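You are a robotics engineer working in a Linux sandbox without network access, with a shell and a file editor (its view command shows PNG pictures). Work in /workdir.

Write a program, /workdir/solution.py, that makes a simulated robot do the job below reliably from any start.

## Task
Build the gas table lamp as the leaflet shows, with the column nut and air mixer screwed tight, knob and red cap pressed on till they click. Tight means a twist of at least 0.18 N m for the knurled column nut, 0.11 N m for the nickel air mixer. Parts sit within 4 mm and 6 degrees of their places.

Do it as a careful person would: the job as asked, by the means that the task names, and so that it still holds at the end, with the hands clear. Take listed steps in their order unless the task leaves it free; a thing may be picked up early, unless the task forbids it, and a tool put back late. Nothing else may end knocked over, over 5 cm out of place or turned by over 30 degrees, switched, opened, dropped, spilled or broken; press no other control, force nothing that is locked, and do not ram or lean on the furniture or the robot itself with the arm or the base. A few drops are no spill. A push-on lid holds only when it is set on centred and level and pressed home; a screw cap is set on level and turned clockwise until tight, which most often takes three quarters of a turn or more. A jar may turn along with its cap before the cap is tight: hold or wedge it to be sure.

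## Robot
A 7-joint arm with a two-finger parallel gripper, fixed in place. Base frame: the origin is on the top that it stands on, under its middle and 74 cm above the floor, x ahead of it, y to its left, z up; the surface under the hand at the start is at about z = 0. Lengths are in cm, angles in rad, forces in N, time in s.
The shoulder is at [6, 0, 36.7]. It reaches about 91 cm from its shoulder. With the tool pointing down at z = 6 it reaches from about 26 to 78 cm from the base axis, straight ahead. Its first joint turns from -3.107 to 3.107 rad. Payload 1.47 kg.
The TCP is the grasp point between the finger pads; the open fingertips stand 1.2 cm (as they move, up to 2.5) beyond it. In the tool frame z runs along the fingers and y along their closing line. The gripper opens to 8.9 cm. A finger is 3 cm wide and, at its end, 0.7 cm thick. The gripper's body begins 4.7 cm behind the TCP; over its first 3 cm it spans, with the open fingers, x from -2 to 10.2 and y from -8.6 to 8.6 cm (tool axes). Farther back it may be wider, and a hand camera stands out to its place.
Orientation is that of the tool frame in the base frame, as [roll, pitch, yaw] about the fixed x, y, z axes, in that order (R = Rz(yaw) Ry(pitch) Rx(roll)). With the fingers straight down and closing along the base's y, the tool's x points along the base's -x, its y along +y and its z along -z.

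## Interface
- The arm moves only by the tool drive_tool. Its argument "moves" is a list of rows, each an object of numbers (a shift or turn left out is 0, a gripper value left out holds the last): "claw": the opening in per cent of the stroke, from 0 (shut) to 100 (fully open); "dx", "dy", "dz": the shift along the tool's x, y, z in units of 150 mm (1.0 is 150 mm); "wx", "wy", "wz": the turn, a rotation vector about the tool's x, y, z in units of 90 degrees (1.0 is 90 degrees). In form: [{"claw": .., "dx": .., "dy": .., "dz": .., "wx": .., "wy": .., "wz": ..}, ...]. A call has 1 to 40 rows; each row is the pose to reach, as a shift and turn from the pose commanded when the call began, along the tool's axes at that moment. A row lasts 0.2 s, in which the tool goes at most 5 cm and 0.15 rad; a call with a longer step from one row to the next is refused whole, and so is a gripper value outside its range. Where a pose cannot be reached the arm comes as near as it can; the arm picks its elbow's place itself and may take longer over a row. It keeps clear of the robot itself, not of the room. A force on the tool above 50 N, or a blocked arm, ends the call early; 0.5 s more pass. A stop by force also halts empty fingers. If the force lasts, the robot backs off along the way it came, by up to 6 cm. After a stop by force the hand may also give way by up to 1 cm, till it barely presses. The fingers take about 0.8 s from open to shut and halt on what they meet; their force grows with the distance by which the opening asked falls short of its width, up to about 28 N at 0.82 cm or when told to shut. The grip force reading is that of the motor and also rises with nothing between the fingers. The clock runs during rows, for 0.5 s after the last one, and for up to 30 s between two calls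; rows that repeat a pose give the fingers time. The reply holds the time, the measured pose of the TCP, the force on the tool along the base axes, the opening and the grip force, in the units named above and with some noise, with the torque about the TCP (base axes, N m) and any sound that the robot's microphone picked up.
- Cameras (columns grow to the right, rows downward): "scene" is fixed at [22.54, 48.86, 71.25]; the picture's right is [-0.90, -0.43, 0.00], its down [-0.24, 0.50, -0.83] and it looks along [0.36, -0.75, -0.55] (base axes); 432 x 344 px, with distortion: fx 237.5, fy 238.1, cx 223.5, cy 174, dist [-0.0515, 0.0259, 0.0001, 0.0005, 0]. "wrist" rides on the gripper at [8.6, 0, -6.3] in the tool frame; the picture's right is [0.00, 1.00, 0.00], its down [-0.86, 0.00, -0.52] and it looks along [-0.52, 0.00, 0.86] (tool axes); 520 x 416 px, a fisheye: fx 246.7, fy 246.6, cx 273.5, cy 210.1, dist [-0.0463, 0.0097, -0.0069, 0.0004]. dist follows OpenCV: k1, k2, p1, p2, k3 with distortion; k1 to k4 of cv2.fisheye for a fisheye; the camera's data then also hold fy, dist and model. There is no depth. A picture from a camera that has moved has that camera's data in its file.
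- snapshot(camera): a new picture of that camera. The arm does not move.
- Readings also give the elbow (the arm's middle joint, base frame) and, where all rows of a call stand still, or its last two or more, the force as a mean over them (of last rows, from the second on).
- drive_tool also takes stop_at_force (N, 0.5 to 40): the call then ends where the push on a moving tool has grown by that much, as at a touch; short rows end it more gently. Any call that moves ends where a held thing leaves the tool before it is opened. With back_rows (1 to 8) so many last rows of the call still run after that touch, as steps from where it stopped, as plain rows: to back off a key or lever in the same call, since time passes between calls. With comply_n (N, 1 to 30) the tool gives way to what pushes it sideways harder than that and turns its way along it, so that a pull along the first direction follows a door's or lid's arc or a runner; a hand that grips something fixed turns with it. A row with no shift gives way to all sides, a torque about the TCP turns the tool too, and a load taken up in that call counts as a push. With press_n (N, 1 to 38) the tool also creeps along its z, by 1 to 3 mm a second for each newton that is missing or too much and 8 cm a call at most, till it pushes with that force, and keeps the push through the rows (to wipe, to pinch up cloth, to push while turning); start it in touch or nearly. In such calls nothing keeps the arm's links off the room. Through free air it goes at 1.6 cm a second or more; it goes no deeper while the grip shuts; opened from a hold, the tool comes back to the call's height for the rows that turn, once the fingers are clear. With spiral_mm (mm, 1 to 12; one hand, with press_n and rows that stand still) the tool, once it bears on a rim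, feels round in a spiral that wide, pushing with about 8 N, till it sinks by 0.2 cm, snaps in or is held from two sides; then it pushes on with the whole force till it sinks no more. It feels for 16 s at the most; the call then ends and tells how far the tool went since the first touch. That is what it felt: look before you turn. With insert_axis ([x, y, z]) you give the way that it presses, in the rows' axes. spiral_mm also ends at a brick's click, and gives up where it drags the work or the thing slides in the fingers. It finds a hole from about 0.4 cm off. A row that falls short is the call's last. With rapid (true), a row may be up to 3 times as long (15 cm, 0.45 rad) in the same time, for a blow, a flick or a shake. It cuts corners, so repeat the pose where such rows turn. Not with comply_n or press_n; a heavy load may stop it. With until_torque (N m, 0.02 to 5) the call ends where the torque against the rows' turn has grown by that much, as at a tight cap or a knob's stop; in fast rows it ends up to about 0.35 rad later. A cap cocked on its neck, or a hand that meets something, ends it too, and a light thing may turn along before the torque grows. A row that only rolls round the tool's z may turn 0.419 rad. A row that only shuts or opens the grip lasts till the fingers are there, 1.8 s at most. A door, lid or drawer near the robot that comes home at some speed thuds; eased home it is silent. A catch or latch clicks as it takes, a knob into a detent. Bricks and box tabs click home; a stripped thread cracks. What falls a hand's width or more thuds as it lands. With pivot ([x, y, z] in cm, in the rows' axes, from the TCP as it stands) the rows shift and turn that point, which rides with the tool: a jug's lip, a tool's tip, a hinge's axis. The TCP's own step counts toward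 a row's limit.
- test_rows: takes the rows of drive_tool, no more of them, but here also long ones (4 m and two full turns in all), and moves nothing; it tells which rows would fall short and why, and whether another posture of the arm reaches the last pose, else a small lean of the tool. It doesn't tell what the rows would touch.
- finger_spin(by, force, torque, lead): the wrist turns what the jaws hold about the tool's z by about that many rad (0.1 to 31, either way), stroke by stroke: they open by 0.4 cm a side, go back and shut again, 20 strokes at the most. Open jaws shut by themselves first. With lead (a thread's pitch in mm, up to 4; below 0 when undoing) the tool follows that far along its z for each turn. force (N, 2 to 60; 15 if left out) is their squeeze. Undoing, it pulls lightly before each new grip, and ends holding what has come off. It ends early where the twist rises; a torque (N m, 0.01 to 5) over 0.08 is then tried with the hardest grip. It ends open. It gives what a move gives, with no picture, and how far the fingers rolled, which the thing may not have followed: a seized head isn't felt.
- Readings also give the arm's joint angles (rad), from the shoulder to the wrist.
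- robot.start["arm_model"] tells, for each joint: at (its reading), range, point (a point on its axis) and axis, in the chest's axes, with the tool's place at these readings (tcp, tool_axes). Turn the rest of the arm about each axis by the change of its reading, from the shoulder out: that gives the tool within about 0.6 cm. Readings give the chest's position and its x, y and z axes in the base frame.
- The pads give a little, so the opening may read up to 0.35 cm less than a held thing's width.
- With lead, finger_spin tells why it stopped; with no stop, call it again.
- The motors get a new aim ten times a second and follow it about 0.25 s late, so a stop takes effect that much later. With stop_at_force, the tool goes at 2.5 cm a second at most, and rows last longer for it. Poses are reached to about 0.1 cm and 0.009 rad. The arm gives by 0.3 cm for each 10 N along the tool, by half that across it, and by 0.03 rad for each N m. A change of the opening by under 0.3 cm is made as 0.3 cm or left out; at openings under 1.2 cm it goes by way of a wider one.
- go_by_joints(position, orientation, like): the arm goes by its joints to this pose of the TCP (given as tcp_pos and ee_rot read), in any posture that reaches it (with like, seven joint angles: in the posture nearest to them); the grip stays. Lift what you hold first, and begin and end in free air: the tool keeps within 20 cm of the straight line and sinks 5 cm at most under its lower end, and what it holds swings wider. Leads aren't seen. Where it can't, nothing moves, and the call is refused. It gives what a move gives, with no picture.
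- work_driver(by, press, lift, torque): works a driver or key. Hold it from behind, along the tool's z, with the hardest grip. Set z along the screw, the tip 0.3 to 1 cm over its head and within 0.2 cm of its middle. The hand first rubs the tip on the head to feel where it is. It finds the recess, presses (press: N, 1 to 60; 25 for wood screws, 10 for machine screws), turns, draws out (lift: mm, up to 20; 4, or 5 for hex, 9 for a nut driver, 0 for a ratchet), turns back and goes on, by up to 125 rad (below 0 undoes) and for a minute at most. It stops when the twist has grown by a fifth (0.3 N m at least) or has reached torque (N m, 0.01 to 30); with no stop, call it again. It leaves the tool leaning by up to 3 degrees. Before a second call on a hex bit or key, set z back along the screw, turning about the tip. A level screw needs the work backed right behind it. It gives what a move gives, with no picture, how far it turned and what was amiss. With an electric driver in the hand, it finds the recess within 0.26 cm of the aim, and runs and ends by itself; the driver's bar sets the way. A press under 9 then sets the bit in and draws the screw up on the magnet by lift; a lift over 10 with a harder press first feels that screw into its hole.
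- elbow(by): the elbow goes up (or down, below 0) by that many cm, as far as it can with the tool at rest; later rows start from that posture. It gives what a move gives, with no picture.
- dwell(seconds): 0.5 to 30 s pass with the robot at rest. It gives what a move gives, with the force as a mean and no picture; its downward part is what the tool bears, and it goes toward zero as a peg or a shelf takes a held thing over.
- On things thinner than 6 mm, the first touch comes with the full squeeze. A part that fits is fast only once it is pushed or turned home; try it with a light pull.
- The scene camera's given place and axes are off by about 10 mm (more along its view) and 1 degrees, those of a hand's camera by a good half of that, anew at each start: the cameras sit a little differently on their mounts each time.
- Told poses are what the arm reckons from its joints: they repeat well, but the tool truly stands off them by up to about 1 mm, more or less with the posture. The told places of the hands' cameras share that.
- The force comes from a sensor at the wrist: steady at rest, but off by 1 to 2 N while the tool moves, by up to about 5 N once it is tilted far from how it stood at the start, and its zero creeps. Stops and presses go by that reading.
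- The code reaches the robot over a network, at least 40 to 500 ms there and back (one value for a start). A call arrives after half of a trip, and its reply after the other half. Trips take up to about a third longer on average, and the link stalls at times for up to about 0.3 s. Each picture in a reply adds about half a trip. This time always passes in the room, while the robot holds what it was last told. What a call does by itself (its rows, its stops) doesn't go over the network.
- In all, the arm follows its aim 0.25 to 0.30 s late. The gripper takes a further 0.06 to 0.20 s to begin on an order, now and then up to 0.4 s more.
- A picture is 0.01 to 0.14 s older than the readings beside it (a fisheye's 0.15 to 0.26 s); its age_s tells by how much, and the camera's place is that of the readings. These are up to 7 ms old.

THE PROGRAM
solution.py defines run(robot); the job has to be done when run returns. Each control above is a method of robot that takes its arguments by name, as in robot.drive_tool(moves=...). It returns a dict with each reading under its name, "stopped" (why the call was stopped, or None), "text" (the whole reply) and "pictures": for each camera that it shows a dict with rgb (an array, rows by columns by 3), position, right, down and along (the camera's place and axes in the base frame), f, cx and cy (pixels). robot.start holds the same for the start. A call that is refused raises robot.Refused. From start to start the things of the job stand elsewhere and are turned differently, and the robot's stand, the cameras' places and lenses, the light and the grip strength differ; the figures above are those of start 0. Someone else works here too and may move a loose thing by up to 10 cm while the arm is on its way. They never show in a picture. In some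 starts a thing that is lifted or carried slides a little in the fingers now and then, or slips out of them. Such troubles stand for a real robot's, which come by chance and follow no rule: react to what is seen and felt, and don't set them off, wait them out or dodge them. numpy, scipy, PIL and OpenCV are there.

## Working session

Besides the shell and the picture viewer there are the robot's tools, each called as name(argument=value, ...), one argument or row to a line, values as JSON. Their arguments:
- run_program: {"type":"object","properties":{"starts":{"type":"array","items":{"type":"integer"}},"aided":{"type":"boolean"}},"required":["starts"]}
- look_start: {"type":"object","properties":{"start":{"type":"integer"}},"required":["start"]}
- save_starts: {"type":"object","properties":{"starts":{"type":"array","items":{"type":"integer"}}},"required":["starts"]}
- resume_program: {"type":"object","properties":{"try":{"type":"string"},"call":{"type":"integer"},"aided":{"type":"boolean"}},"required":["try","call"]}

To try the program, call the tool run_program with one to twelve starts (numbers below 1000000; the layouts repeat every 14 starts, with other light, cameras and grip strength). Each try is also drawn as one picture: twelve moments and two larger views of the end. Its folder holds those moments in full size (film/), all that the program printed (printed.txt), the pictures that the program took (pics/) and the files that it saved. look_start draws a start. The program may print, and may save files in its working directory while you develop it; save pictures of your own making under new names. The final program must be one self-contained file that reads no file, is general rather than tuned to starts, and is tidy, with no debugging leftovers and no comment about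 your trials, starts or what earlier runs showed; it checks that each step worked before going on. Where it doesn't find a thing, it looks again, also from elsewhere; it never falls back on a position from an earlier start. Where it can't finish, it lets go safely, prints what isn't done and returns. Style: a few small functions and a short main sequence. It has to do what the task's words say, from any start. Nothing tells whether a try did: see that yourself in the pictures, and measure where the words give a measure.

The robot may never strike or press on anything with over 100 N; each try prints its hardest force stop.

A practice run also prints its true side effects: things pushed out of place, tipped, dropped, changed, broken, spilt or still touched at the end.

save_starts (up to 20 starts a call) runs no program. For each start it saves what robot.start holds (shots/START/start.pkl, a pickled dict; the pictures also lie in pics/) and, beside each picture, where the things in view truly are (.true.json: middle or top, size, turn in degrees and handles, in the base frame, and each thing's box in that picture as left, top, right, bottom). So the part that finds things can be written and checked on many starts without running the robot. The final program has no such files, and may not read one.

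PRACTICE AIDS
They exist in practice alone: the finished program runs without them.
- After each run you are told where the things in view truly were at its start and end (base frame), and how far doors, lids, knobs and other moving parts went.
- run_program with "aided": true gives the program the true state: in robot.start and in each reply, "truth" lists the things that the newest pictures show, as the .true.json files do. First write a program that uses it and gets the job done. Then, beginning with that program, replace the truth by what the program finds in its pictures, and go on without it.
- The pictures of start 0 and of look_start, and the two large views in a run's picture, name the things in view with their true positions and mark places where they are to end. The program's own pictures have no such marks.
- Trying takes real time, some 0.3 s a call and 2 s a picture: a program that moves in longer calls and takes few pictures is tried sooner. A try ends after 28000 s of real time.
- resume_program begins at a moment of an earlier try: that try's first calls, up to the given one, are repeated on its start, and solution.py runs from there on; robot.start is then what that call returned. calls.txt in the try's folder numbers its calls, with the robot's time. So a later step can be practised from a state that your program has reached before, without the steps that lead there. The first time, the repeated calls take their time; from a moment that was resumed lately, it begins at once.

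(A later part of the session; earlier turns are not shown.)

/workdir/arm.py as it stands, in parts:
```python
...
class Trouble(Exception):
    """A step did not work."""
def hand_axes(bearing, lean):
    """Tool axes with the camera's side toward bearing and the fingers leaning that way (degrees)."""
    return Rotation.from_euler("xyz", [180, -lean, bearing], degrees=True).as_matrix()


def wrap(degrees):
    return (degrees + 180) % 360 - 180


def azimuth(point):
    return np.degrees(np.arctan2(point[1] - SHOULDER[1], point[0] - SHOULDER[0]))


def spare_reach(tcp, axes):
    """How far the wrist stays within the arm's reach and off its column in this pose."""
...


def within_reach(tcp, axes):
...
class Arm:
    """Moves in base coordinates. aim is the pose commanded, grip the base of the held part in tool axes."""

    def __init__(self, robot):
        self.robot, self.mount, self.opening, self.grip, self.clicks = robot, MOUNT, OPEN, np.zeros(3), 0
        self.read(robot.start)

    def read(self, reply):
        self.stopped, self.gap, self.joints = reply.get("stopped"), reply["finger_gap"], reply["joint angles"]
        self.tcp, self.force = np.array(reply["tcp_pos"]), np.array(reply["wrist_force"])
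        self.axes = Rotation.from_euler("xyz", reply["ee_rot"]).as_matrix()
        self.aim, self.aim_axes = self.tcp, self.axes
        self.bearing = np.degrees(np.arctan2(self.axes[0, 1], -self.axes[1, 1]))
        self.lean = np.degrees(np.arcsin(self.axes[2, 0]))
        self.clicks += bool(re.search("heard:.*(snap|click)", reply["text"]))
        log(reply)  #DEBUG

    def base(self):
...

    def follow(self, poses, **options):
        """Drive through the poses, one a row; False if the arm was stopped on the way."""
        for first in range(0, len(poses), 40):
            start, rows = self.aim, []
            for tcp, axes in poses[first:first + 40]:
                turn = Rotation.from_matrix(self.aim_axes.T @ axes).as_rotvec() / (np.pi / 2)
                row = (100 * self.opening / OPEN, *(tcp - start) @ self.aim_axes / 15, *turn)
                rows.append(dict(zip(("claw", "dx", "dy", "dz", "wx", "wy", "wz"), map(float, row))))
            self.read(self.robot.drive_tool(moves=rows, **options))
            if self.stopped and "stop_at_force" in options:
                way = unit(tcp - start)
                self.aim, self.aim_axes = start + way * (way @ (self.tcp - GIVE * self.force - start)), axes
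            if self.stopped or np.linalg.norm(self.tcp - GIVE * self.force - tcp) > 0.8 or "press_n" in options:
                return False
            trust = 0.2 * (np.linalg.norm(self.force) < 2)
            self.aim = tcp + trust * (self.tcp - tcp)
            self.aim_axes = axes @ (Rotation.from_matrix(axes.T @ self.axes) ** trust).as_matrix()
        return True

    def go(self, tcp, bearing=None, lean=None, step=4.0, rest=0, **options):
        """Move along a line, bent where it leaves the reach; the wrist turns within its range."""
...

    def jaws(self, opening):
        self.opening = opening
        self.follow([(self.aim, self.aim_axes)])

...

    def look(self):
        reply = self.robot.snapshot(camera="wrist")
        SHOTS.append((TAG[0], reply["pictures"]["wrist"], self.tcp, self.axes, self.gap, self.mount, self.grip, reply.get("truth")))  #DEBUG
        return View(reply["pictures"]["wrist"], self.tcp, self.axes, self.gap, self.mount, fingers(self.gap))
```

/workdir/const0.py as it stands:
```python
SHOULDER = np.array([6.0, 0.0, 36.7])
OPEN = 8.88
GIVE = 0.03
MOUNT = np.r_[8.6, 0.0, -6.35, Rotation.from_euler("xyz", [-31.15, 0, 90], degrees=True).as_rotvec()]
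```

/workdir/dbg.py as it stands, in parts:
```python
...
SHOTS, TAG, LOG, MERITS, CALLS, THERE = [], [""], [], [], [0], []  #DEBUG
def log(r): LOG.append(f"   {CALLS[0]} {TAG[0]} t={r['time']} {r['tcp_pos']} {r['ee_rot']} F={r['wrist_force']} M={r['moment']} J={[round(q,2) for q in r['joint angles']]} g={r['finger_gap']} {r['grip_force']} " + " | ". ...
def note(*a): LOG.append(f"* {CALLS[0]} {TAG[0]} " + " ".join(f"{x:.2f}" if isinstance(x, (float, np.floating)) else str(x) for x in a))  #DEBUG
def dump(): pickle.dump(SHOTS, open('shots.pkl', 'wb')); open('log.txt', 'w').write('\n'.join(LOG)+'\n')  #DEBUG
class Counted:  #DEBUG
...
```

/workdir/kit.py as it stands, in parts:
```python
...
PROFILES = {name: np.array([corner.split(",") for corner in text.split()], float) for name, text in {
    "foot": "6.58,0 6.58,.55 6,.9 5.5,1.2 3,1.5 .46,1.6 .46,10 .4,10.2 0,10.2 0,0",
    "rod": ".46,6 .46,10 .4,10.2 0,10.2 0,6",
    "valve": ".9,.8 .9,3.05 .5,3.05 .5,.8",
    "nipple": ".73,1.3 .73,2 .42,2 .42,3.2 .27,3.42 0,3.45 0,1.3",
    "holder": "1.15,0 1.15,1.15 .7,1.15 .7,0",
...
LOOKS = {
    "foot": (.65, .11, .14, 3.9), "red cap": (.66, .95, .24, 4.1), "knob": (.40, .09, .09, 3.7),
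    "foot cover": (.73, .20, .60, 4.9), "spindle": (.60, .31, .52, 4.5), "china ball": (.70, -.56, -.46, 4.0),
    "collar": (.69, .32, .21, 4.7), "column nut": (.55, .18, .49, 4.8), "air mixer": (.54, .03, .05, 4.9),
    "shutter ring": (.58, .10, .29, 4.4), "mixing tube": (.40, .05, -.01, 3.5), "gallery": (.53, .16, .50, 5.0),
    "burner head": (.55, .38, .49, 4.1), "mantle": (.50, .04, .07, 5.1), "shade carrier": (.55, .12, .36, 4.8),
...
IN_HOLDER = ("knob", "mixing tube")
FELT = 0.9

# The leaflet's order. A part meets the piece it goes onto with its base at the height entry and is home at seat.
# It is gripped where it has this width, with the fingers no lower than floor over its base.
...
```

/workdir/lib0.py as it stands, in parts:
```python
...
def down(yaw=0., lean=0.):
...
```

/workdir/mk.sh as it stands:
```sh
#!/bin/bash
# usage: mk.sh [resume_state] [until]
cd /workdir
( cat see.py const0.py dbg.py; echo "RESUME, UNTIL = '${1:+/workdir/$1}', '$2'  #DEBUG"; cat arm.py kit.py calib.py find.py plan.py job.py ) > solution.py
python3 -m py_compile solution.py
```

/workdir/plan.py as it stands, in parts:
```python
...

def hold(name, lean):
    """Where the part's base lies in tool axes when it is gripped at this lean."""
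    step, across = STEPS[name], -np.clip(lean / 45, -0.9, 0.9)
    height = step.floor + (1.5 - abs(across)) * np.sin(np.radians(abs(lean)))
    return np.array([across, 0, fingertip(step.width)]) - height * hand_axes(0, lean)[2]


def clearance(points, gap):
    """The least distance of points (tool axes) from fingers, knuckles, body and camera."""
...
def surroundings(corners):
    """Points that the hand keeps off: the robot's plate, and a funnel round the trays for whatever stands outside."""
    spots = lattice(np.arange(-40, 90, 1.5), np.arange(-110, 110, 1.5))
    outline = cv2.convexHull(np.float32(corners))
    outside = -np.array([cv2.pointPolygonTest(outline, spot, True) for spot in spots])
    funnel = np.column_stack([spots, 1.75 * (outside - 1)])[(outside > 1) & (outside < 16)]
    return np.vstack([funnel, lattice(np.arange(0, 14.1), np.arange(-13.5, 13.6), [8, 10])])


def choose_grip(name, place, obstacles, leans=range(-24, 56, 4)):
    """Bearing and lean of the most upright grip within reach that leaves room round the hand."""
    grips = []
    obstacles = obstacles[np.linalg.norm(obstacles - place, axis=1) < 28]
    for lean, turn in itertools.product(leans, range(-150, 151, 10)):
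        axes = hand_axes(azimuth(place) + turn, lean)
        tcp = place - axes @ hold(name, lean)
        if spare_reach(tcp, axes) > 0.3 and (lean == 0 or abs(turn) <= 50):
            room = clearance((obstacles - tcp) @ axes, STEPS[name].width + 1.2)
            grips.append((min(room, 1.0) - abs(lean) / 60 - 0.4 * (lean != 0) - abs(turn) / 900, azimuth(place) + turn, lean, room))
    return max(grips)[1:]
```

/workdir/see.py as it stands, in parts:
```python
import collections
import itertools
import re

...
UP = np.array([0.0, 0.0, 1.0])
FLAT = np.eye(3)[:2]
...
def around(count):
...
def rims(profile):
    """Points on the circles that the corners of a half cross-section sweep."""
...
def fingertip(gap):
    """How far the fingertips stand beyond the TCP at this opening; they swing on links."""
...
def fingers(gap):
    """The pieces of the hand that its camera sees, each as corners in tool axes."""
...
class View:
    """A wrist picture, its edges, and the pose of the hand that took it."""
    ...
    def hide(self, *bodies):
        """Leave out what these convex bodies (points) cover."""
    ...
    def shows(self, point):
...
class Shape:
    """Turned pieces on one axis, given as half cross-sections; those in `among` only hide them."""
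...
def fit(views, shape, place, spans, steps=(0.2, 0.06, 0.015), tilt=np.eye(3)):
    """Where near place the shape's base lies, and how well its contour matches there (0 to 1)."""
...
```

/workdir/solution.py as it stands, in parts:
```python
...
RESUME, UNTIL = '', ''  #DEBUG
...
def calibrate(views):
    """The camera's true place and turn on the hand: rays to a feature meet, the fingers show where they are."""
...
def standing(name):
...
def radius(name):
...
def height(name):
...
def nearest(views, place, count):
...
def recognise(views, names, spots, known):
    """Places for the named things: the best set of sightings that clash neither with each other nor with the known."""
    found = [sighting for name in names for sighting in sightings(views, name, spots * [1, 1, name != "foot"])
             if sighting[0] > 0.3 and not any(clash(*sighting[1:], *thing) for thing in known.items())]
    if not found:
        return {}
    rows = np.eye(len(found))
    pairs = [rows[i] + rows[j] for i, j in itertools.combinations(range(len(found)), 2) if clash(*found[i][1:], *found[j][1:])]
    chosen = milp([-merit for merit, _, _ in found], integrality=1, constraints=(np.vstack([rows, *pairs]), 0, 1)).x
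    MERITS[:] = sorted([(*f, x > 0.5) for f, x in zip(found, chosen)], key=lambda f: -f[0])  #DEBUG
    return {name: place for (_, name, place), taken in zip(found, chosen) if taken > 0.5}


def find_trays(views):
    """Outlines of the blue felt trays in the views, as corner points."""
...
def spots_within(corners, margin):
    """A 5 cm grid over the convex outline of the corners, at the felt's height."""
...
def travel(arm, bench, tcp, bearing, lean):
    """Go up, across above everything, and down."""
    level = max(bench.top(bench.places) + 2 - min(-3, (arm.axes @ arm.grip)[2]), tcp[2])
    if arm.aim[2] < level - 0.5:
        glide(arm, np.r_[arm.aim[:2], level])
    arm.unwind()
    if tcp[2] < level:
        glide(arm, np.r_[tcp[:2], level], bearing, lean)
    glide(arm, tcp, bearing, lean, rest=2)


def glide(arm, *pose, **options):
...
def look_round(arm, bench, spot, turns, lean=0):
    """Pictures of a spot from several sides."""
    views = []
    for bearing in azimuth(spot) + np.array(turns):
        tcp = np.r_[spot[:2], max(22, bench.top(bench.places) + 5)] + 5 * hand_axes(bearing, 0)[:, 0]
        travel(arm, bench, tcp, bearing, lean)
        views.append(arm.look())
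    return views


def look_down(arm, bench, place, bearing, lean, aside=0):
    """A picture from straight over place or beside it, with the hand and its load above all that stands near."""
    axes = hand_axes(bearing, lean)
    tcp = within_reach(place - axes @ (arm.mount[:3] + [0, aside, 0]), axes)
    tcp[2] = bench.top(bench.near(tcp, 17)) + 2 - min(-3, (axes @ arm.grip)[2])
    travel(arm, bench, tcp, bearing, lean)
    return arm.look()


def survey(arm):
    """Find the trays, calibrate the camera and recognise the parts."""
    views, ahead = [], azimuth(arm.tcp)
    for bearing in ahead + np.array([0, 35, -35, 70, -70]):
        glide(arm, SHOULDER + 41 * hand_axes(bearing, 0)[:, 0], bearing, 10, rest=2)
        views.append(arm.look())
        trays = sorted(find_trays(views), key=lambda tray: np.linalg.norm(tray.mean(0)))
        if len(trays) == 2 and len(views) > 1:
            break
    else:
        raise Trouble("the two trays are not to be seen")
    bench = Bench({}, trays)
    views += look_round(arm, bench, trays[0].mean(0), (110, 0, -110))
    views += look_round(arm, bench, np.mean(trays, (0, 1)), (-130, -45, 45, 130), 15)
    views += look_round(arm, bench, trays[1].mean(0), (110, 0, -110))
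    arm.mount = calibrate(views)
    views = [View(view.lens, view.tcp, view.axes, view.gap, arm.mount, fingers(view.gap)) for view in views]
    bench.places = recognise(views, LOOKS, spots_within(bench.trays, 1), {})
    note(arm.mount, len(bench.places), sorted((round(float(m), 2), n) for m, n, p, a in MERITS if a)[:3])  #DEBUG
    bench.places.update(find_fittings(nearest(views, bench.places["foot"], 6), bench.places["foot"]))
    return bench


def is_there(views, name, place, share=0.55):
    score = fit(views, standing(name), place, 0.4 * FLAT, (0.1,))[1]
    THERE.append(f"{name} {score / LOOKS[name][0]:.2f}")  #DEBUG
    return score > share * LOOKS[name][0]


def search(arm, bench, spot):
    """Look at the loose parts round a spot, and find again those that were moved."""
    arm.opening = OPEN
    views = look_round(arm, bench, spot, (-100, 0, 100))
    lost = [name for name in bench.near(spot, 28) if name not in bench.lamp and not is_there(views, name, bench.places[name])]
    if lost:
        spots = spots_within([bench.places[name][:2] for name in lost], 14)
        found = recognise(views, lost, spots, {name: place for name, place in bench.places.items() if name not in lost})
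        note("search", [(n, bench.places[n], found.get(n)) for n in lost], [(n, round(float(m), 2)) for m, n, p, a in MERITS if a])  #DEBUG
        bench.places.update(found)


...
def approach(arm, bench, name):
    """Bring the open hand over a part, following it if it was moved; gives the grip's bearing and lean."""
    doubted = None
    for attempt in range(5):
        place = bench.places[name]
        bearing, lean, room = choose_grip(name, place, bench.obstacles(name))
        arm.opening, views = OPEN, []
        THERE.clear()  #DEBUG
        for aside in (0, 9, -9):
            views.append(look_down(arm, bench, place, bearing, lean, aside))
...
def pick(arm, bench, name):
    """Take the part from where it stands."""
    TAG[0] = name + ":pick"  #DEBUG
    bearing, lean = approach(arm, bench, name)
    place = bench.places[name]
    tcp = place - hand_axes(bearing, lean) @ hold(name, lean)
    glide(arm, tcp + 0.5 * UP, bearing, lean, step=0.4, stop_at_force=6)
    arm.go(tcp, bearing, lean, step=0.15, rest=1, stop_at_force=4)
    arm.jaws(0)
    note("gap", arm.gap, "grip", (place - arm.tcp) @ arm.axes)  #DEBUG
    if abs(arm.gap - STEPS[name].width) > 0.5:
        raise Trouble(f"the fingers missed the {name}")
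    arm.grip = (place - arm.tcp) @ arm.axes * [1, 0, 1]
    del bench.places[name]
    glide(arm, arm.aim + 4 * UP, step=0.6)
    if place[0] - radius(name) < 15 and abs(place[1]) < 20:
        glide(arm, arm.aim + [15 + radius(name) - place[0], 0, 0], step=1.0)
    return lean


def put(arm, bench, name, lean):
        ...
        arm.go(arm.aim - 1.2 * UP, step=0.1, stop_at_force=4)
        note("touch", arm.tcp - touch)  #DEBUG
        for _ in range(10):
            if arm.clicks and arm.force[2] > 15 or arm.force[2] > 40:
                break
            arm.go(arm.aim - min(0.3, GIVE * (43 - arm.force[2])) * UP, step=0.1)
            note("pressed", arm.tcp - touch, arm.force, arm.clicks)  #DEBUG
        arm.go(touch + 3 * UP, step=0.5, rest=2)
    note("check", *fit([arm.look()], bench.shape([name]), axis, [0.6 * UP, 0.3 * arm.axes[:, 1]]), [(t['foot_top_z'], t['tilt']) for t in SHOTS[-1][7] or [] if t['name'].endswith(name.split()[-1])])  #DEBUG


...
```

```bash
cd /workdir && cp job.py job_old.py && python3 - <<'E'
import re
k=open('kit.py').read()
k=k[:k.index("# The leaflet's order.")]+'''# The leaflet's order. A part meets the piece it goes onto with its base at the height entry, is let go at rest
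# and is home at seat. It is gripped where it has this width, with the fingers no lower than floor over its base.
Step = collections.namedtuple("Step", "onto entry rest seat width floor")
STEPS = {
    "red cap": Step("nipple", 3.45, 2.05, 1.95, 1.7, 0.4),
    "knob": Step("valve", 3.05, 2.1, 1.6, 2.6, 1.5),
    "foot cover": Step("rod", 10.2, 3.5, 1.6, 5.8, 0.1),
    "spindle": Step("rod", 10.2, 3.0, 3.0, 2.5, 0.6),
    "china ball": Step("rod", 10.2, 5.0, 5.0, 4.55, 0.5),
    "collar": Step("rod", 10.2, 8.0, 8.0, 2.8, 0.2),
    "column nut": Step("rod", 10.2, 9.57, 9.0, 2.6, 0.3),
    "air mixer": Step("column nut", 11.6, 10.96, 10.6, 2.4, 0.7),
    "shutter ring": Step("air mixer", 13.4, 11.0, 11.0, 3.0, 0.3),
    "mixing tube": Step("air mixer", 13.4, 12.4, 12.4, 1.4, 2.6),
    "gallery": Step("mixing tube", 17.2, 14.7, 14.7, 5.15, 0.55),
    "burner head": Step("mixing tube", 17.2, 16.2, 16.2, 2.0, 0.7),
    "mantle": Step("burner head", 18.2, 16.6, 16.6, 2.7, 0.25),
    "shade carrier": Step("gallery", 16.35, 15.1, 15.1, 5.9, 0.5),
    "chimney": Step("gallery", 16.35, 15.1, 15.1, 4.4, 7.5),
    "shade": Step("chimney", 19.9, 15.3, 15.3, 5.35, 5.4),
    "shade crown": Step("chimney", 25.1, 21.2, 21.2, 5.9, 0.2),
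    "smoke cowl": Step("chimney", 25.1, 24.3, 24.3, 1.4, 2.2),
}
PRESSED = ("red cap", "knob")
TORQUES = {"column nut": 0.26, "air mixer": 0.16}
'''
open('kit.py','w').write(k)

a=open('arm.py').read()
a=a.replace('''    """Moves in base coordinates. aim is the pose commanded, grip the base of the held part in tool axes."""

    def __init__(self, robot):
        self.robot, self.mount, self.opening, self.grip, self.clicks = robot, MOUNT, OPEN, np.zeros(3), 0
''','''    """Moves in base coordinates; aim is the pose commanded.

    Of a held part, grip is its base in tool axes, width its width, and upright the lean at which it stands upright.
    """

    def __init__(self, robot):
        self.robot, self.mount, self.opening, self.clicks = robot, MOUNT, OPEN, 0
        self.grip, self.width, self.upright = np.zeros(3), None, 0
''')
a=a.replace('''        log(reply)  #DEBUG
''','''        log(reply); held(self, reply)  #DEBUG
''')
a=a.replace('''    def follow(self, poses''','''    def holds(self):
        return self.width is not None and abs(self.gap - self.width) < 0.6 and "left the tool" not in str(self.stopped)

    def follow(self, poses''')
a=a[:a.index("    def jaws(")]+'''    def glide(self, *pose, **options):
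        """A move that has to get through, load and all."""
        arrived = self.go(*pose, **options)
        if self.width and not self.holds():
            raise Trouble("it slipped out of the fingers")
        if not arrived:
            raise Trouble(f"the arm fell short ({self.stopped})")

    def settle(self, place):
        """Bring the held part's base, or the TCP, to place; the joints move in steps, so it may take several goes."""
        for _ in range(4):
            miss = place - self.base()
            if np.hypot(*miss[:2]) < 0.06 and abs(miss[2]) < 0.1:
                break
            self.glide(self.aim + miss * (1 if np.linalg.norm(miss) > 0.3 else 0.7), step=0.4, rest=1, stop_at_force=6)

    def jaws(self, opening):
        self.opening, self.grip, self.width = opening, np.zeros(3), None
        self.follow([(self.aim, self.aim_axes)])

    def unwind(self):
        """Go back to the plain posture where joints on one line have turned against each other."""
        q, out = self.joints, azimuth(self.tcp)
        if abs(q[2]) > 1.0 or abs(q[4]) > 1.8:
            self.glide(self.aim + 6 * UP)
            like = np.array([np.radians(out), q[1] * np.cos(q[2]), 0, q[3], 0, q[5] * np.cos(q[4]), np.radians(wrap(out - self.bearing))])
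            angles = Rotation.from_matrix(self.axes).as_euler("xyz")
            with contextlib.suppress(self.robot.Refused):
                self.read(self.robot.go_by_joints(position=self.tcp.tolist(), orientation=angles.tolist(), like=like.tolist()))
            note("unwound", q, self.joints)  #DEBUG

'''+a[a.index("    def look("):]
open('arm.py','w').write(a)
s=open('see.py').read().replace("import collections\n","import collections\nimport contextlib\n"); open('see.py','w').write(s)

p=open('plan.py').read()
p=p[:p.index("def choose_grip")]+'''def choose_grip(name, place, obstacles, choices):
    """Bearing and lean of the most upright of the (turn, lean) choices that is within reach and leaves room round the hand."""
    grips = []
    obstacles = obstacles[np.linalg.norm(obstacles - place, axis=1) < 28]
    for turn, lean in choices:
        axes = hand_axes(azimuth(place) + turn, lean)
        tcp = place - axes @ hold(name, lean)
        if spare_reach(tcp, axes) > 0.3:
            room = clearance((obstacles - tcp) @ axes, STEPS[name].width + 1.2)
            grips.append((min(room, 1.0) - abs(lean) / 60 - 0.4 * (lean != 0) - abs(turn) / 900, azimuth(place) + turn, lean))
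            ROOM[grips[-1]] = room  #DEBUG
    if not grips:
        raise Trouble("it is out of reach")
    note("grip", max(grips)[1] - azimuth(place), max(grips)[2], "room", ROOM[max(grips)])  #DEBUG
    return max(grips)[1:]
'''
p=p.replace('''def hold(name, lean):''','''GRIPS = [(turn, lean) for turn in range(-150, 151, 10) for lean in range(-24, 56, 4) if lean == 0 or abs(turn) <= 50]


def hold(name, lean):''')
open('plan.py','w').write(p)
open('dbg.py','a').write('''ROOM = {}  #DEBUG
def true(r): return [t for t in r.get("truth") or [] if TAG[0] and t['name'].endswith(TAG[0].split(':')[0].split()[-1])]  #DEBUG
def held(arm, r):  #DEBUG
    for t in true(r) if arm.width else []:  #DEBUG
        off = (t['centre'] - arm.base() - height(TAG[0].split(':')[0]) / 2 * UP) @ arm.axes  #DEBUG
        if np.linalg.norm(off) > 0.25 or t['tilt'] > 2: note("OFF", off, t['tilt'], t['centre'])  #DEBUG
''')
E
cat > job.py <<'E'

# ---------------------------------------------------------------- looking over the bench

class Bench:
    """Where the things stand, and which of them make up the lamp so far."""

    def __init__(self):
        self.places, self.trays, self.lamp = {}, [], {"foot", "rod", *FITTINGS}

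    def top(self, names):
        return max([11] + [self.places[name][2] + height(name) for name in names])

    def near(self, place, distance):
        return [name for name, other in self.places.items() if np.hypot(*(other - place)[:2]) < distance]

    def stack(self, name):
        return [other for other in self.near(self.places[name], 1.5) if other in self.lamp]

    def obstacles(self, but):
        """Points on the other things, on the ground under what overhangs, and on the surroundings."""
        points = [place + rims(PROFILES[name]) - depth * UP for name, place in self.places.items() if name != but
                  for depth in np.arange(0, place[2] + 1, 4)]
        used = [place[:2] + rims([(radius(name) + 1.5, 0)])[:, :2] for name, place in self.places.items()]
        return np.vstack([surroundings(np.vstack([*self.trays, *used])), *points])

    def pieces(self, names):
        """Cross-sections of pieces of the lamp, with heights counted from the table."""
        return [PROFILES[name] + [0, self.places[name][2]] for name in names]


def travel(arm, bench, tcp, bearing, lean):
    """Go up, across above everything, and down."""
    level = max(bench.top(bench.places) + 2 - min(-3, (arm.axes @ arm.grip)[2]), tcp[2])
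    if arm.aim[2] < level - 0.5:
        arm.glide(np.r_[arm.aim[:2], level])
    arm.unwind()
    if tcp[2] < level:
        arm.glide(np.r_[tcp[:2], level], bearing, lean)
    arm.glide(tcp, bearing, lean, rest=2)


def withdraw(arm, bench):
    """Go slowly straight up till the fingers and their load are above what stands between them."""
    tops = [bench.places[name][2] + height(name) for name in bench.near(arm.tcp, 4)]
    lowest = min(arm.tcp[2] - 2.5, arm.base()[2])
    arm.glide(arm.aim + (max([lowest, *tops]) + 2 - lowest) * UP, step=1.0, rest=2)


def look_round(arm, bench, spot, turns=(-100, 0, 100), lean=0):
    """Pictures of a spot from several sides."""
    views = []
    for bearing in azimuth(spot) + np.array(turns):
        level = max(22, bench.top(bench.places) + 2 + max(3, arm.grip[2]))
        travel(arm, bench, np.r_[spot[:2], level] + 5 * hand_axes(bearing, 0)[:, 0], bearing, lean)
        views.append(arm.look())
    return views


def look_down(arm, bench, place, bearing, lean, aside=0):
    """A picture from straight over place or beside it, with the hand and its load above all that stands near."""
    axes = hand_axes(bearing, lean)
    tcp = within_reach(place - axes @ (arm.mount[:3] + [0, aside, 0]), axes)
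    tcp[2] = bench.top(bench.near(tcp, 17)) + 2 - min(-3, (axes @ arm.grip)[2])
    travel(arm, bench, tcp, bearing, lean)
    return arm.look()


def hover(arm, tcp, bearing, lean):
    if arm.aim[2] > tcp[2] + 1:
        arm.glide(np.r_[tcp[:2], arm.aim[2]])
    arm.glide(tcp, bearing, lean, rest=2)
    return arm.look()


def look_for_trays(arm):
    views = []
    for bearing in azimuth(arm.tcp) + np.array([0, 35, -35, 70, -70]):
        arm.glide(SHOULDER + 41 * hand_axes(bearing, 0)[:, 0], bearing, 10, rest=2)
        views.append(arm.look())
        trays = sorted(find_trays(views), key=lambda tray: np.linalg.norm(tray.mean(0)))
        if len(trays) == 2 and len(views) > 1:
            return trays, views
    raise Trouble("the two trays are not to be seen")


def place_fittings(views, bench, foot):
    """Note that the lamp stands at foot, and find which way its valve and nipple point."""
    stacks = {name: bench.stack(name) for name in ("foot", *FITTINGS)}
    shapes = {name: Shape(bench.pieces(stacks[name])) for name in FITTINGS}
    tries = [{name: fit(views, shapes[name], foot + out * np.array([np.cos(turn), np.sin(turn), 0]), 0.3 * FLAT, (0.1,))
              for name, out in FITTINGS.items()} for turn in around(72)]
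    best = max(tries, key=lambda fits: sum(score for _, score in fits.values()))
    for name, (place, _) in {"foot": (foot, 1), **best}.items():
        bench.places.update({piece: place + bench.places[piece] * UP for piece in stacks[name]})


def survey(arm, bench):
    """Find the trays, calibrate the camera and recognise the parts."""
    bench.trays, views = look_for_trays(arm)
    for turns in ((110, 0, -110), (-150, -55, 55)):
        views += look_round(arm, bench, bench.trays[0].mean(0), turns)
        views += look_round(arm, bench, np.mean(bench.trays, (0, 1)), (-130, -45, 45, 130), 15)
        views += look_round(arm, bench, bench.trays[1].mean(0), turns)
        arm.mount = calibrate(views)
        views = [View(view.lens, view.tcp, view.axes, view.gap, arm.mount, fingers(view.gap)) for view in views]
        bench.places = recognise(views, LOOKS, spots_within(np.vstack(bench.trays), 10 if bench.places else 1), {})
        note(arm.mount, len(bench.places), sorted((round(float(m), 2), n) for m, n, p, a in MERITS if a)[:3])  #DEBUG
        if len(bench.places) == len(LOOKS):
            foot = bench.places["foot"]
            bench.places.update({name: foot + [out, 0, 0] for name, out in FITTINGS.items()}, rod=foot)
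            return place_fittings(nearest(views, foot, 6), bench, foot)
        views = []
    raise Trouble("not found: " + ", ".join(set(LOOKS) - set(bench.places)))


def is_there(views, name, place, share=0.55):
    score = fit(views, standing(name), place, 0.4 * FLAT, (0.1,))[1]
    THERE.append(f"{name} {score / LOOKS[name][0]:.2f}")  #DEBUG
    return score > share * LOOKS[name][0]


def find_parts(arm, bench, spot):
    """Look at the loose parts round a spot, and find again those that were moved."""
    views = look_round(arm, bench, spot)
    lost = [name for name in bench.near(spot, 28) if name not in bench.lamp and not is_there(views, name, bench.places[name])]
    if lost:
        spots = spots_within([bench.places[name][:2] for name in lost], 14)
        known = {name: place for name, place in bench.places.items() if name not in lost and place[2] < 5}
        found = recognise(views, lost, np.vstack([spots, spots * [1, 1, 0]]), known)
        note("search", [(n, bench.places[n], found.get(n)) for n in lost], [(n, round(float(m), 2)) for m, n, p, a in MERITS if a])  #DEBUG
        bench.places.update(found)


def find_lamp(arm, bench):
    """Look at the lamp from several sides and note where it stands now; gives the pictures."""
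    views, shape = look_round(arm, bench, bench.places["foot"]), Shape(bench.pieces(bench.stack("foot")))
    spots = spots_within([bench.places["foot"][:2]], 14) * [1, 1, 0]
    foot, score = max((fit(views, shape, spot, 2.5 * FLAT, (0.3, 0.08, 0.02)) for spot in spots), key=lambda found: found[1])
    note("lamp", bench.places["foot"], foot, score)  #DEBUG
    if score < 0.2:
        raise Trouble("the lamp is not to be seen")
    place_fittings(views, bench, foot)
    return views


def over_seat(views, bench, name):
    """How high over its seat the part shows on the lamp; None if it does not show there."""
    step = STEPS[name]
    shape = Shape([PROFILES[name] + [0, step.seat]], bench.pieces(set(bench.stack(step.onto)) - {name}))
    middle = (step.entry - step.seat) / 2
    spans = [(middle + 0.3) * UP, 0.2 * views[0].axes[:, 1]]
    place, score = fit(views, shape, bench.places[step.onto] * [1, 1, 0] + middle * UP, spans, (0.1, 0.03))
    note("over seat", place[2], score / LOOKS[name][0], [(t['foot_top_z'], t['tilt']) for t in true({"truth": SHOTS[-1][7]})])  #DEBUG
    return place[2] if score > 0.5 * LOOKS[name][0] else None


# ---------------------------------------------------------------- the job

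def approach(arm, bench, name):
    """Bring the open hand over a part, following it if it was moved; gives the grip's bearing and lean."""
    doubted = None
    for attempt in range(5):
        place = bench.places[name]
        bearing, lean = choose_grip(name, place, bench.obstacles(name), GRIPS)
        arm.opening, views = OPEN, []
        THERE.clear()  #DEBUG
        for aside in (0, 9, -9):
            views.append(look_down(arm, bench, place, bearing, lean, aside))
            seen = is_there(views[-1:], name, place)
            if seen:
                break
        neighbours = [key for key in bench.near(place, 15) if key not in bench.lamp and views[0].shows(bench.places[key])]
        if not seen or not attempt and not all(is_there(views, key, bench.places[key], 0.3) for key in neighbours):
            note("there", *THERE)  #DEBUG
            find_parts(arm, bench, place)
            continue
        arm.opening = STEPS[name].width + 1.2
        rise = (height(name) - STEPS[name].floor + 2.5) * UP
        views.append(hover(arm, place + rise - hand_axes(bearing, lean) @ hold(name, lean), bearing, lean))
        if is_there(views[-1:], name, place, 0.4) or place is doubted:
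            bench.places[name] = fit(views, standing(name), place, 0.4 * FLAT, (0.06, 0.015))[0]
            note("there", *THERE)  #DEBUG
            return bearing, lean
        note("doubt", *THERE)  #DEBUG
        doubted = place
    raise Trouble("it is not to be found")


def pick(arm, bench, name):
    """Take the part from where it stands."""
    TAG[0] = name + ":pick"  #DEBUG
    bearing, lean = approach(arm, bench, name)
    place = bench.places[name]
    tcp = place - hand_axes(bearing, lean) @ hold(name, lean)
    arm.glide(tcp + 0.5 * UP, bearing, lean, step=0.4, stop_at_force=6)
    arm.go(tcp, bearing, lean, step=0.15, rest=1, stop_at_force=4)
    arm.jaws(0)
    note("gap", arm.gap, "grip", (place - arm.tcp) @ arm.axes)  #DEBUG
    if abs(arm.gap - STEPS[name].width) > 0.5:
        raise Trouble("the fingers missed it")
    arm.grip, arm.width, arm.upright = (place - arm.tcp) @ arm.axes * [1, 0, 1], STEPS[name].width, lean
    TAG[0] = name + ":gripped"; arm.look()  #DEBUG
    arm.glide(arm.aim + 4 * UP, step=0.6)
    if place[0] - radius(name) < PLATE[0] + 1 and abs(place[1]) - radius(name) < PLATE[1] + 1:
        arm.glide(arm.aim + [PLATE[0] + 1 + radius(name) - place[0], 0, 0], step=1.0)


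def line_up(arm, bench, name):
    """Bring the held part over the piece that it goes onto, and find that piece's axis."""
    TAG[0] = name + ":put"  #DEBUG
    step = STEPS[name]
    axis, stack = bench.places[step.onto] * [1, 1, 0], bench.stack(step.onto)
    turns = range(-50, 51, 10) if arm.upright < 22 else (-90, -70, 70, 90)  # a far lean must not line up with the forearm
    bearing, lean = choose_grip(name, axis + step.rest * UP, bench.obstacles(name), [(turn, arm.upright) for turn in turns])
    above = axis + (max(piece[:, 1].max() for piece in bench.pieces(stack)) + 2) * UP
    views = [look_down(arm, bench, axis, bearing, lean), hover(arm, above - hand_axes(bearing, lean) @ arm.grip, bearing, lean)]
    for view in views:
        view.hide(view.tcp + view.axes @ arm.grip + rims(PROFILES[name]) * [1.05, 1.05, 1] - 0.05 * UP)
    axis, score = fit(views, Shape(bench.pieces(stack)), axis, 0.8 * FLAT)
    note("whole", axis, score, [round(float(fit([v], Shape(bench.pieces(stack)), axis, 0.1 * FLAT, (0.05,))[1]), 2) for v in views])  #DEBUG
    if score < 0.2:
        raise Trouble("the lamp is not where it stood")
    mate = Shape(bench.pieces([step.onto]), bench.pieces(set(stack) - {step.onto}))
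    axis = fit(views, mate, axis, np.diag([0.12, 0.12, 0.3]), (0.06, 0.015))[0] * [1, 1, 0]
    note("mate", axis)  #DEBUG
    bench.places.update({piece: axis + bench.places[piece] * UP for piece in stack})
    return axis


def lower(arm, name):
    """Feel the held part straight down, slowly at the entry and near the end; gives the height that its base reaches."""
    step = STEPS[name]
    lowest = step.rest - 0.5 * (step.rest < step.seat + 1)
    for _ in range(6):
        start = arm.base()[2]
        heights = [start - 0.1]
        while heights[-1] > lowest + 0.05:
            heights.append(heights[-1] - (0.3 if step.rest + 0.6 < heights[-1] < step.entry - 0.4 else 0.1))
        poses = [(arm.aim + (z - start) * UP, arm.aim_axes) for z in heights]
        if arm.follow(poses, stop_at_force=14 if name in PRESSED else 6):
            break
        note("down", arm.base(), arm.force)  #DEBUG
        arm.glide(arm.tcp + 0.01 * arm.force * [1, 1, 0])
        if not step.rest + 0.12 < arm.base()[2] < start - 0.04:
            break
    return arm.base()[2]


def put(arm, bench, name):
    """Set the held part on the lamp and open the fingers."""
    step, axis = STEPS[name], line_up(arm, bench, name)
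    TAG[0] = name + ":lower"  #DEBUG
    arm.clicks = 0
    arm.settle(axis + (step.entry + 0.4) * UP)
    if lower(arm, name) > step.entry - 0.35:
        arm.look()  #DEBUG
        arm.follow([(arm.aim, arm.aim_axes)] * 3, press_n=6, spiral_mm=3, insert_axis=(-arm.aim_axes[2]).tolist())
        if lower(arm, name) > step.entry - 0.35:
            raise Trouble("it does not go in")
    note("rest", arm.base() - axis - step.rest * UP)  #DEBUG
    arm.jaws(step.width + 1.0)
    bench.places[name] = axis + step.seat * UP
    bench.lamp.add(name)


def screw(arm, bench, name):
    """Turn the part down its thread till it is tight."""
    TAG[0] = name + ":screw"  #DEBUG
    step = STEPS[name]
    tcp = np.r_[bench.places[name][:2], step.rest + hold(name, 0)[2]]
    if np.linalg.norm(arm.tcp - tcp) > 0.25 or abs(arm.lean) > 1.5:
        arm.jaws(step.width + 1.2)
        withdraw(arm, bench)
        travel(arm, bench, tcp + 3 * UP, azimuth(tcp), 0)
        arm.settle(tcp)
    for _ in range(5):
        arm.read(arm.robot.finger_spin(by=30, force=15, torque=TORQUES[name], lead=1.0))
        if "torque asked" in str(arm.stopped):
            return arm.jaws(step.width + 1.2)
    raise Trouble("it does not get tight")


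def press(arm, bench, name):
    """Push on the part with the shut fingertips, ever harder, till it has clicked home."""
    TAG[0] = name + ":press"  #DEBUG
    touch = np.r_[bench.places[name][:2], STEPS[name].rest + height(name) + fingertip(0)]
    bearing, _ = choose_grip(name, touch - 3 * UP, bench.obstacles(name), [(turn, 0) for turn in range(-60, 61, 10)])
    withdraw(arm, bench)
    arm.opening = 0
    travel(arm, bench, touch + 1.5 * UP, bearing, 0)
    arm.settle(touch + 0.6 * UP)
    arm.go(touch - 0.9 * UP, step=0.1, stop_at_force=4)
    for _ in range(12):
        if arm.clicks and arm.force[2] > 15 or arm.force[2] > 41 or arm.tcp[2] < touch[2] - 1:
            break
        arm.go(arm.aim - min(0.3, GIVE * (44 - arm.force[2])) * UP, step=0.1)
        note("pressed", arm.tcp[2] - touch[2], arm.force[2], arm.clicks)  #DEBUG
    arm.glide(touch + UP, step=0.3)
    if not arm.clicks:
        raise Trouble("it did not click")


def inspect(arm, bench, name):
    """See that the part sits on its seat."""
    TAG[0] = name + ":check"  #DEBUG
    withdraw(arm, bench)
    if abs(arm.lean) > 1.5 or not arm.opening:
        arm.opening = STEPS[name].width + 1.2
        arm.glide(arm.aim + UP, arm.bearing, 0, rest=3)
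    high = over_seat([arm.look()], bench, name)
    if high is None or high > 0.35:
        high = over_seat(find_lamp(arm, bench), bench, name)
    if high is None or high > 0.35:
        raise Trouble("it does not sit on its seat")


def take_stock(arm, bench, name):
    """After a mishap: get clear, and see where the lamp stands and whether the part is held, on it or loose."""
    TAG[0] = name + ":stock"  #DEBUG
    if not arm.holds():
        if arm.width:
            bench.places[name] = np.r_[arm.base()[:2], FELT]
        arm.jaws(STEPS[name].width + 1.2)
    withdraw(arm, bench)
    if np.hypot(*(arm.tcp - bench.places["foot"])[:2]) < 14:
        views = find_lamp(arm, bench)
        high = None if arm.holds() else over_seat(views, bench, name)
        bench.lamp.discard(name)
        if high is not None:
            bench.places[name] = np.r_[bench.places[STEPS[name].onto][:2], STEPS[name].seat + high]
            if high < 0.35 + 0.6 * (name in TORQUES or name in PRESSED):
                bench.lamp.add(name)


def install(arm, bench, name):
    """One step of the leaflet; after a mishap it goes on from how things stand."""
    for attempt in range(6):
        try:
            if attempt:
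                take_stock(arm, bench, name)
            if name not in bench.lamp:
                if not arm.holds():
                    pick(arm, bench, name)
                put(arm, bench, name)
            if name in TORQUES:
                screw(arm, bench, name)
            if name in PRESSED:
                press(arm, bench, name)
            return inspect(arm, bench, name)
        except Trouble as trouble:
            print(f"{name}: {trouble}")
            note("TROUBLE", trouble)  #DEBUG
    raise Trouble(f"the {name} could not be fitted")


def stand_clear(arm, bench, name):
    """Put a part that is still held back where it stood, and raise the open hand."""
    if arm.holds():
        withdraw(arm, bench)
        place = bench.places[name]
        bearing, lean = choose_grip(name, place, bench.obstacles(name), [(turn, arm.upright) for turn in range(-150, 151, 10)])
        tcp = place - hand_axes(bearing, lean) @ arm.grip
        travel(arm, bench, tcp + 3 * UP, bearing, lean)
        arm.go(tcp - 0.3 * UP, step=0.2, stop_at_force=4)
        arm.jaws(STEPS[name].width + 1.2)
    withdraw(arm, bench)
    arm.glide(np.r_[arm.aim[:2], bench.top(bench.places) + 12])
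    arm.jaws(OPEN)


def run(robot):
    robot = Counted(robot)  #DEBUG
    arm, bench, to_do = Arm(robot), Bench(), list(STEPS)
    try:
        survey(arm, bench)
        while to_do:
            pickle.dump((CALLS[0], arm.mount, arm.opening, bench.__dict__), open(f"state_{to_do[0].replace(' ', '_')}_{CALLS[0]}.pkl", "wb"))  #DEBUG
            if to_do[0] == UNTIL: break  #DEBUG
            install(arm, bench, to_do[0])
            to_do.pop(0)
    except (Trouble, robot.Refused) as trouble:
        print(f"Stopped: {trouble}. Not done: {', '.join(to_do)}.")
    finally: dump()  #DEBUG
    with contextlib.suppress(Trouble, robot.Refused):
        stand_clear(arm, bench, to_do and to_do[0])
    dump()  #DEBUG
E
python3 - <<'E'
k=open('/workdir/kit.py').read().replace('FELT = 0.9\n','FITTINGS = {"valve": 6.2, "nipple": -5.2}\nFELT = 0.9\n');open('/workdir/kit.py','w').write(k)
k=open('/workdir/const0.py').read().replace('OPEN =','PLATE = (14.0, 13.5)\nOPEN =');open('/workdir/const0.py','w').write(k)
k=open('/workdir/plan.py').read().replace('np.arange(0, 14.1), np.arange(-13.5, 13.6)','np.linspace(0, PLATE[0], 15), np.linspace(-PLATE[1], PLATE[1], 28)');open('/workdir/plan.py','w').write(k)
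E
./mk.sh && python3 -m pyflakes solution.py 2>&1 | head
```

```text
python3.13: No module named pyflakes
```

```bash
cd /workdir && python3 - <<'E'
a=open('arm.py').read()
a=a.replace('''        """A move that has to get through, load and all."""
        arrived = self.go(*pose, **options)
        if self.width and not self.holds():
            raise Trouble("it slipped out of the fingers")
        if not arrived:
''','''        """A move that has to get through."""
        if not self.go(*pose, **options):
''')
a=a.replace('''            if self.stopped and "stop_at_force" in options:
''','''            if self.width and not self.holds():
                raise Trouble("it slipped out of the fingers")
            if self.stopped and "stop_at_force" in options:
''')
open('arm.py','w').write(a)
E
./mk.sh
```

```text
(no output)
```

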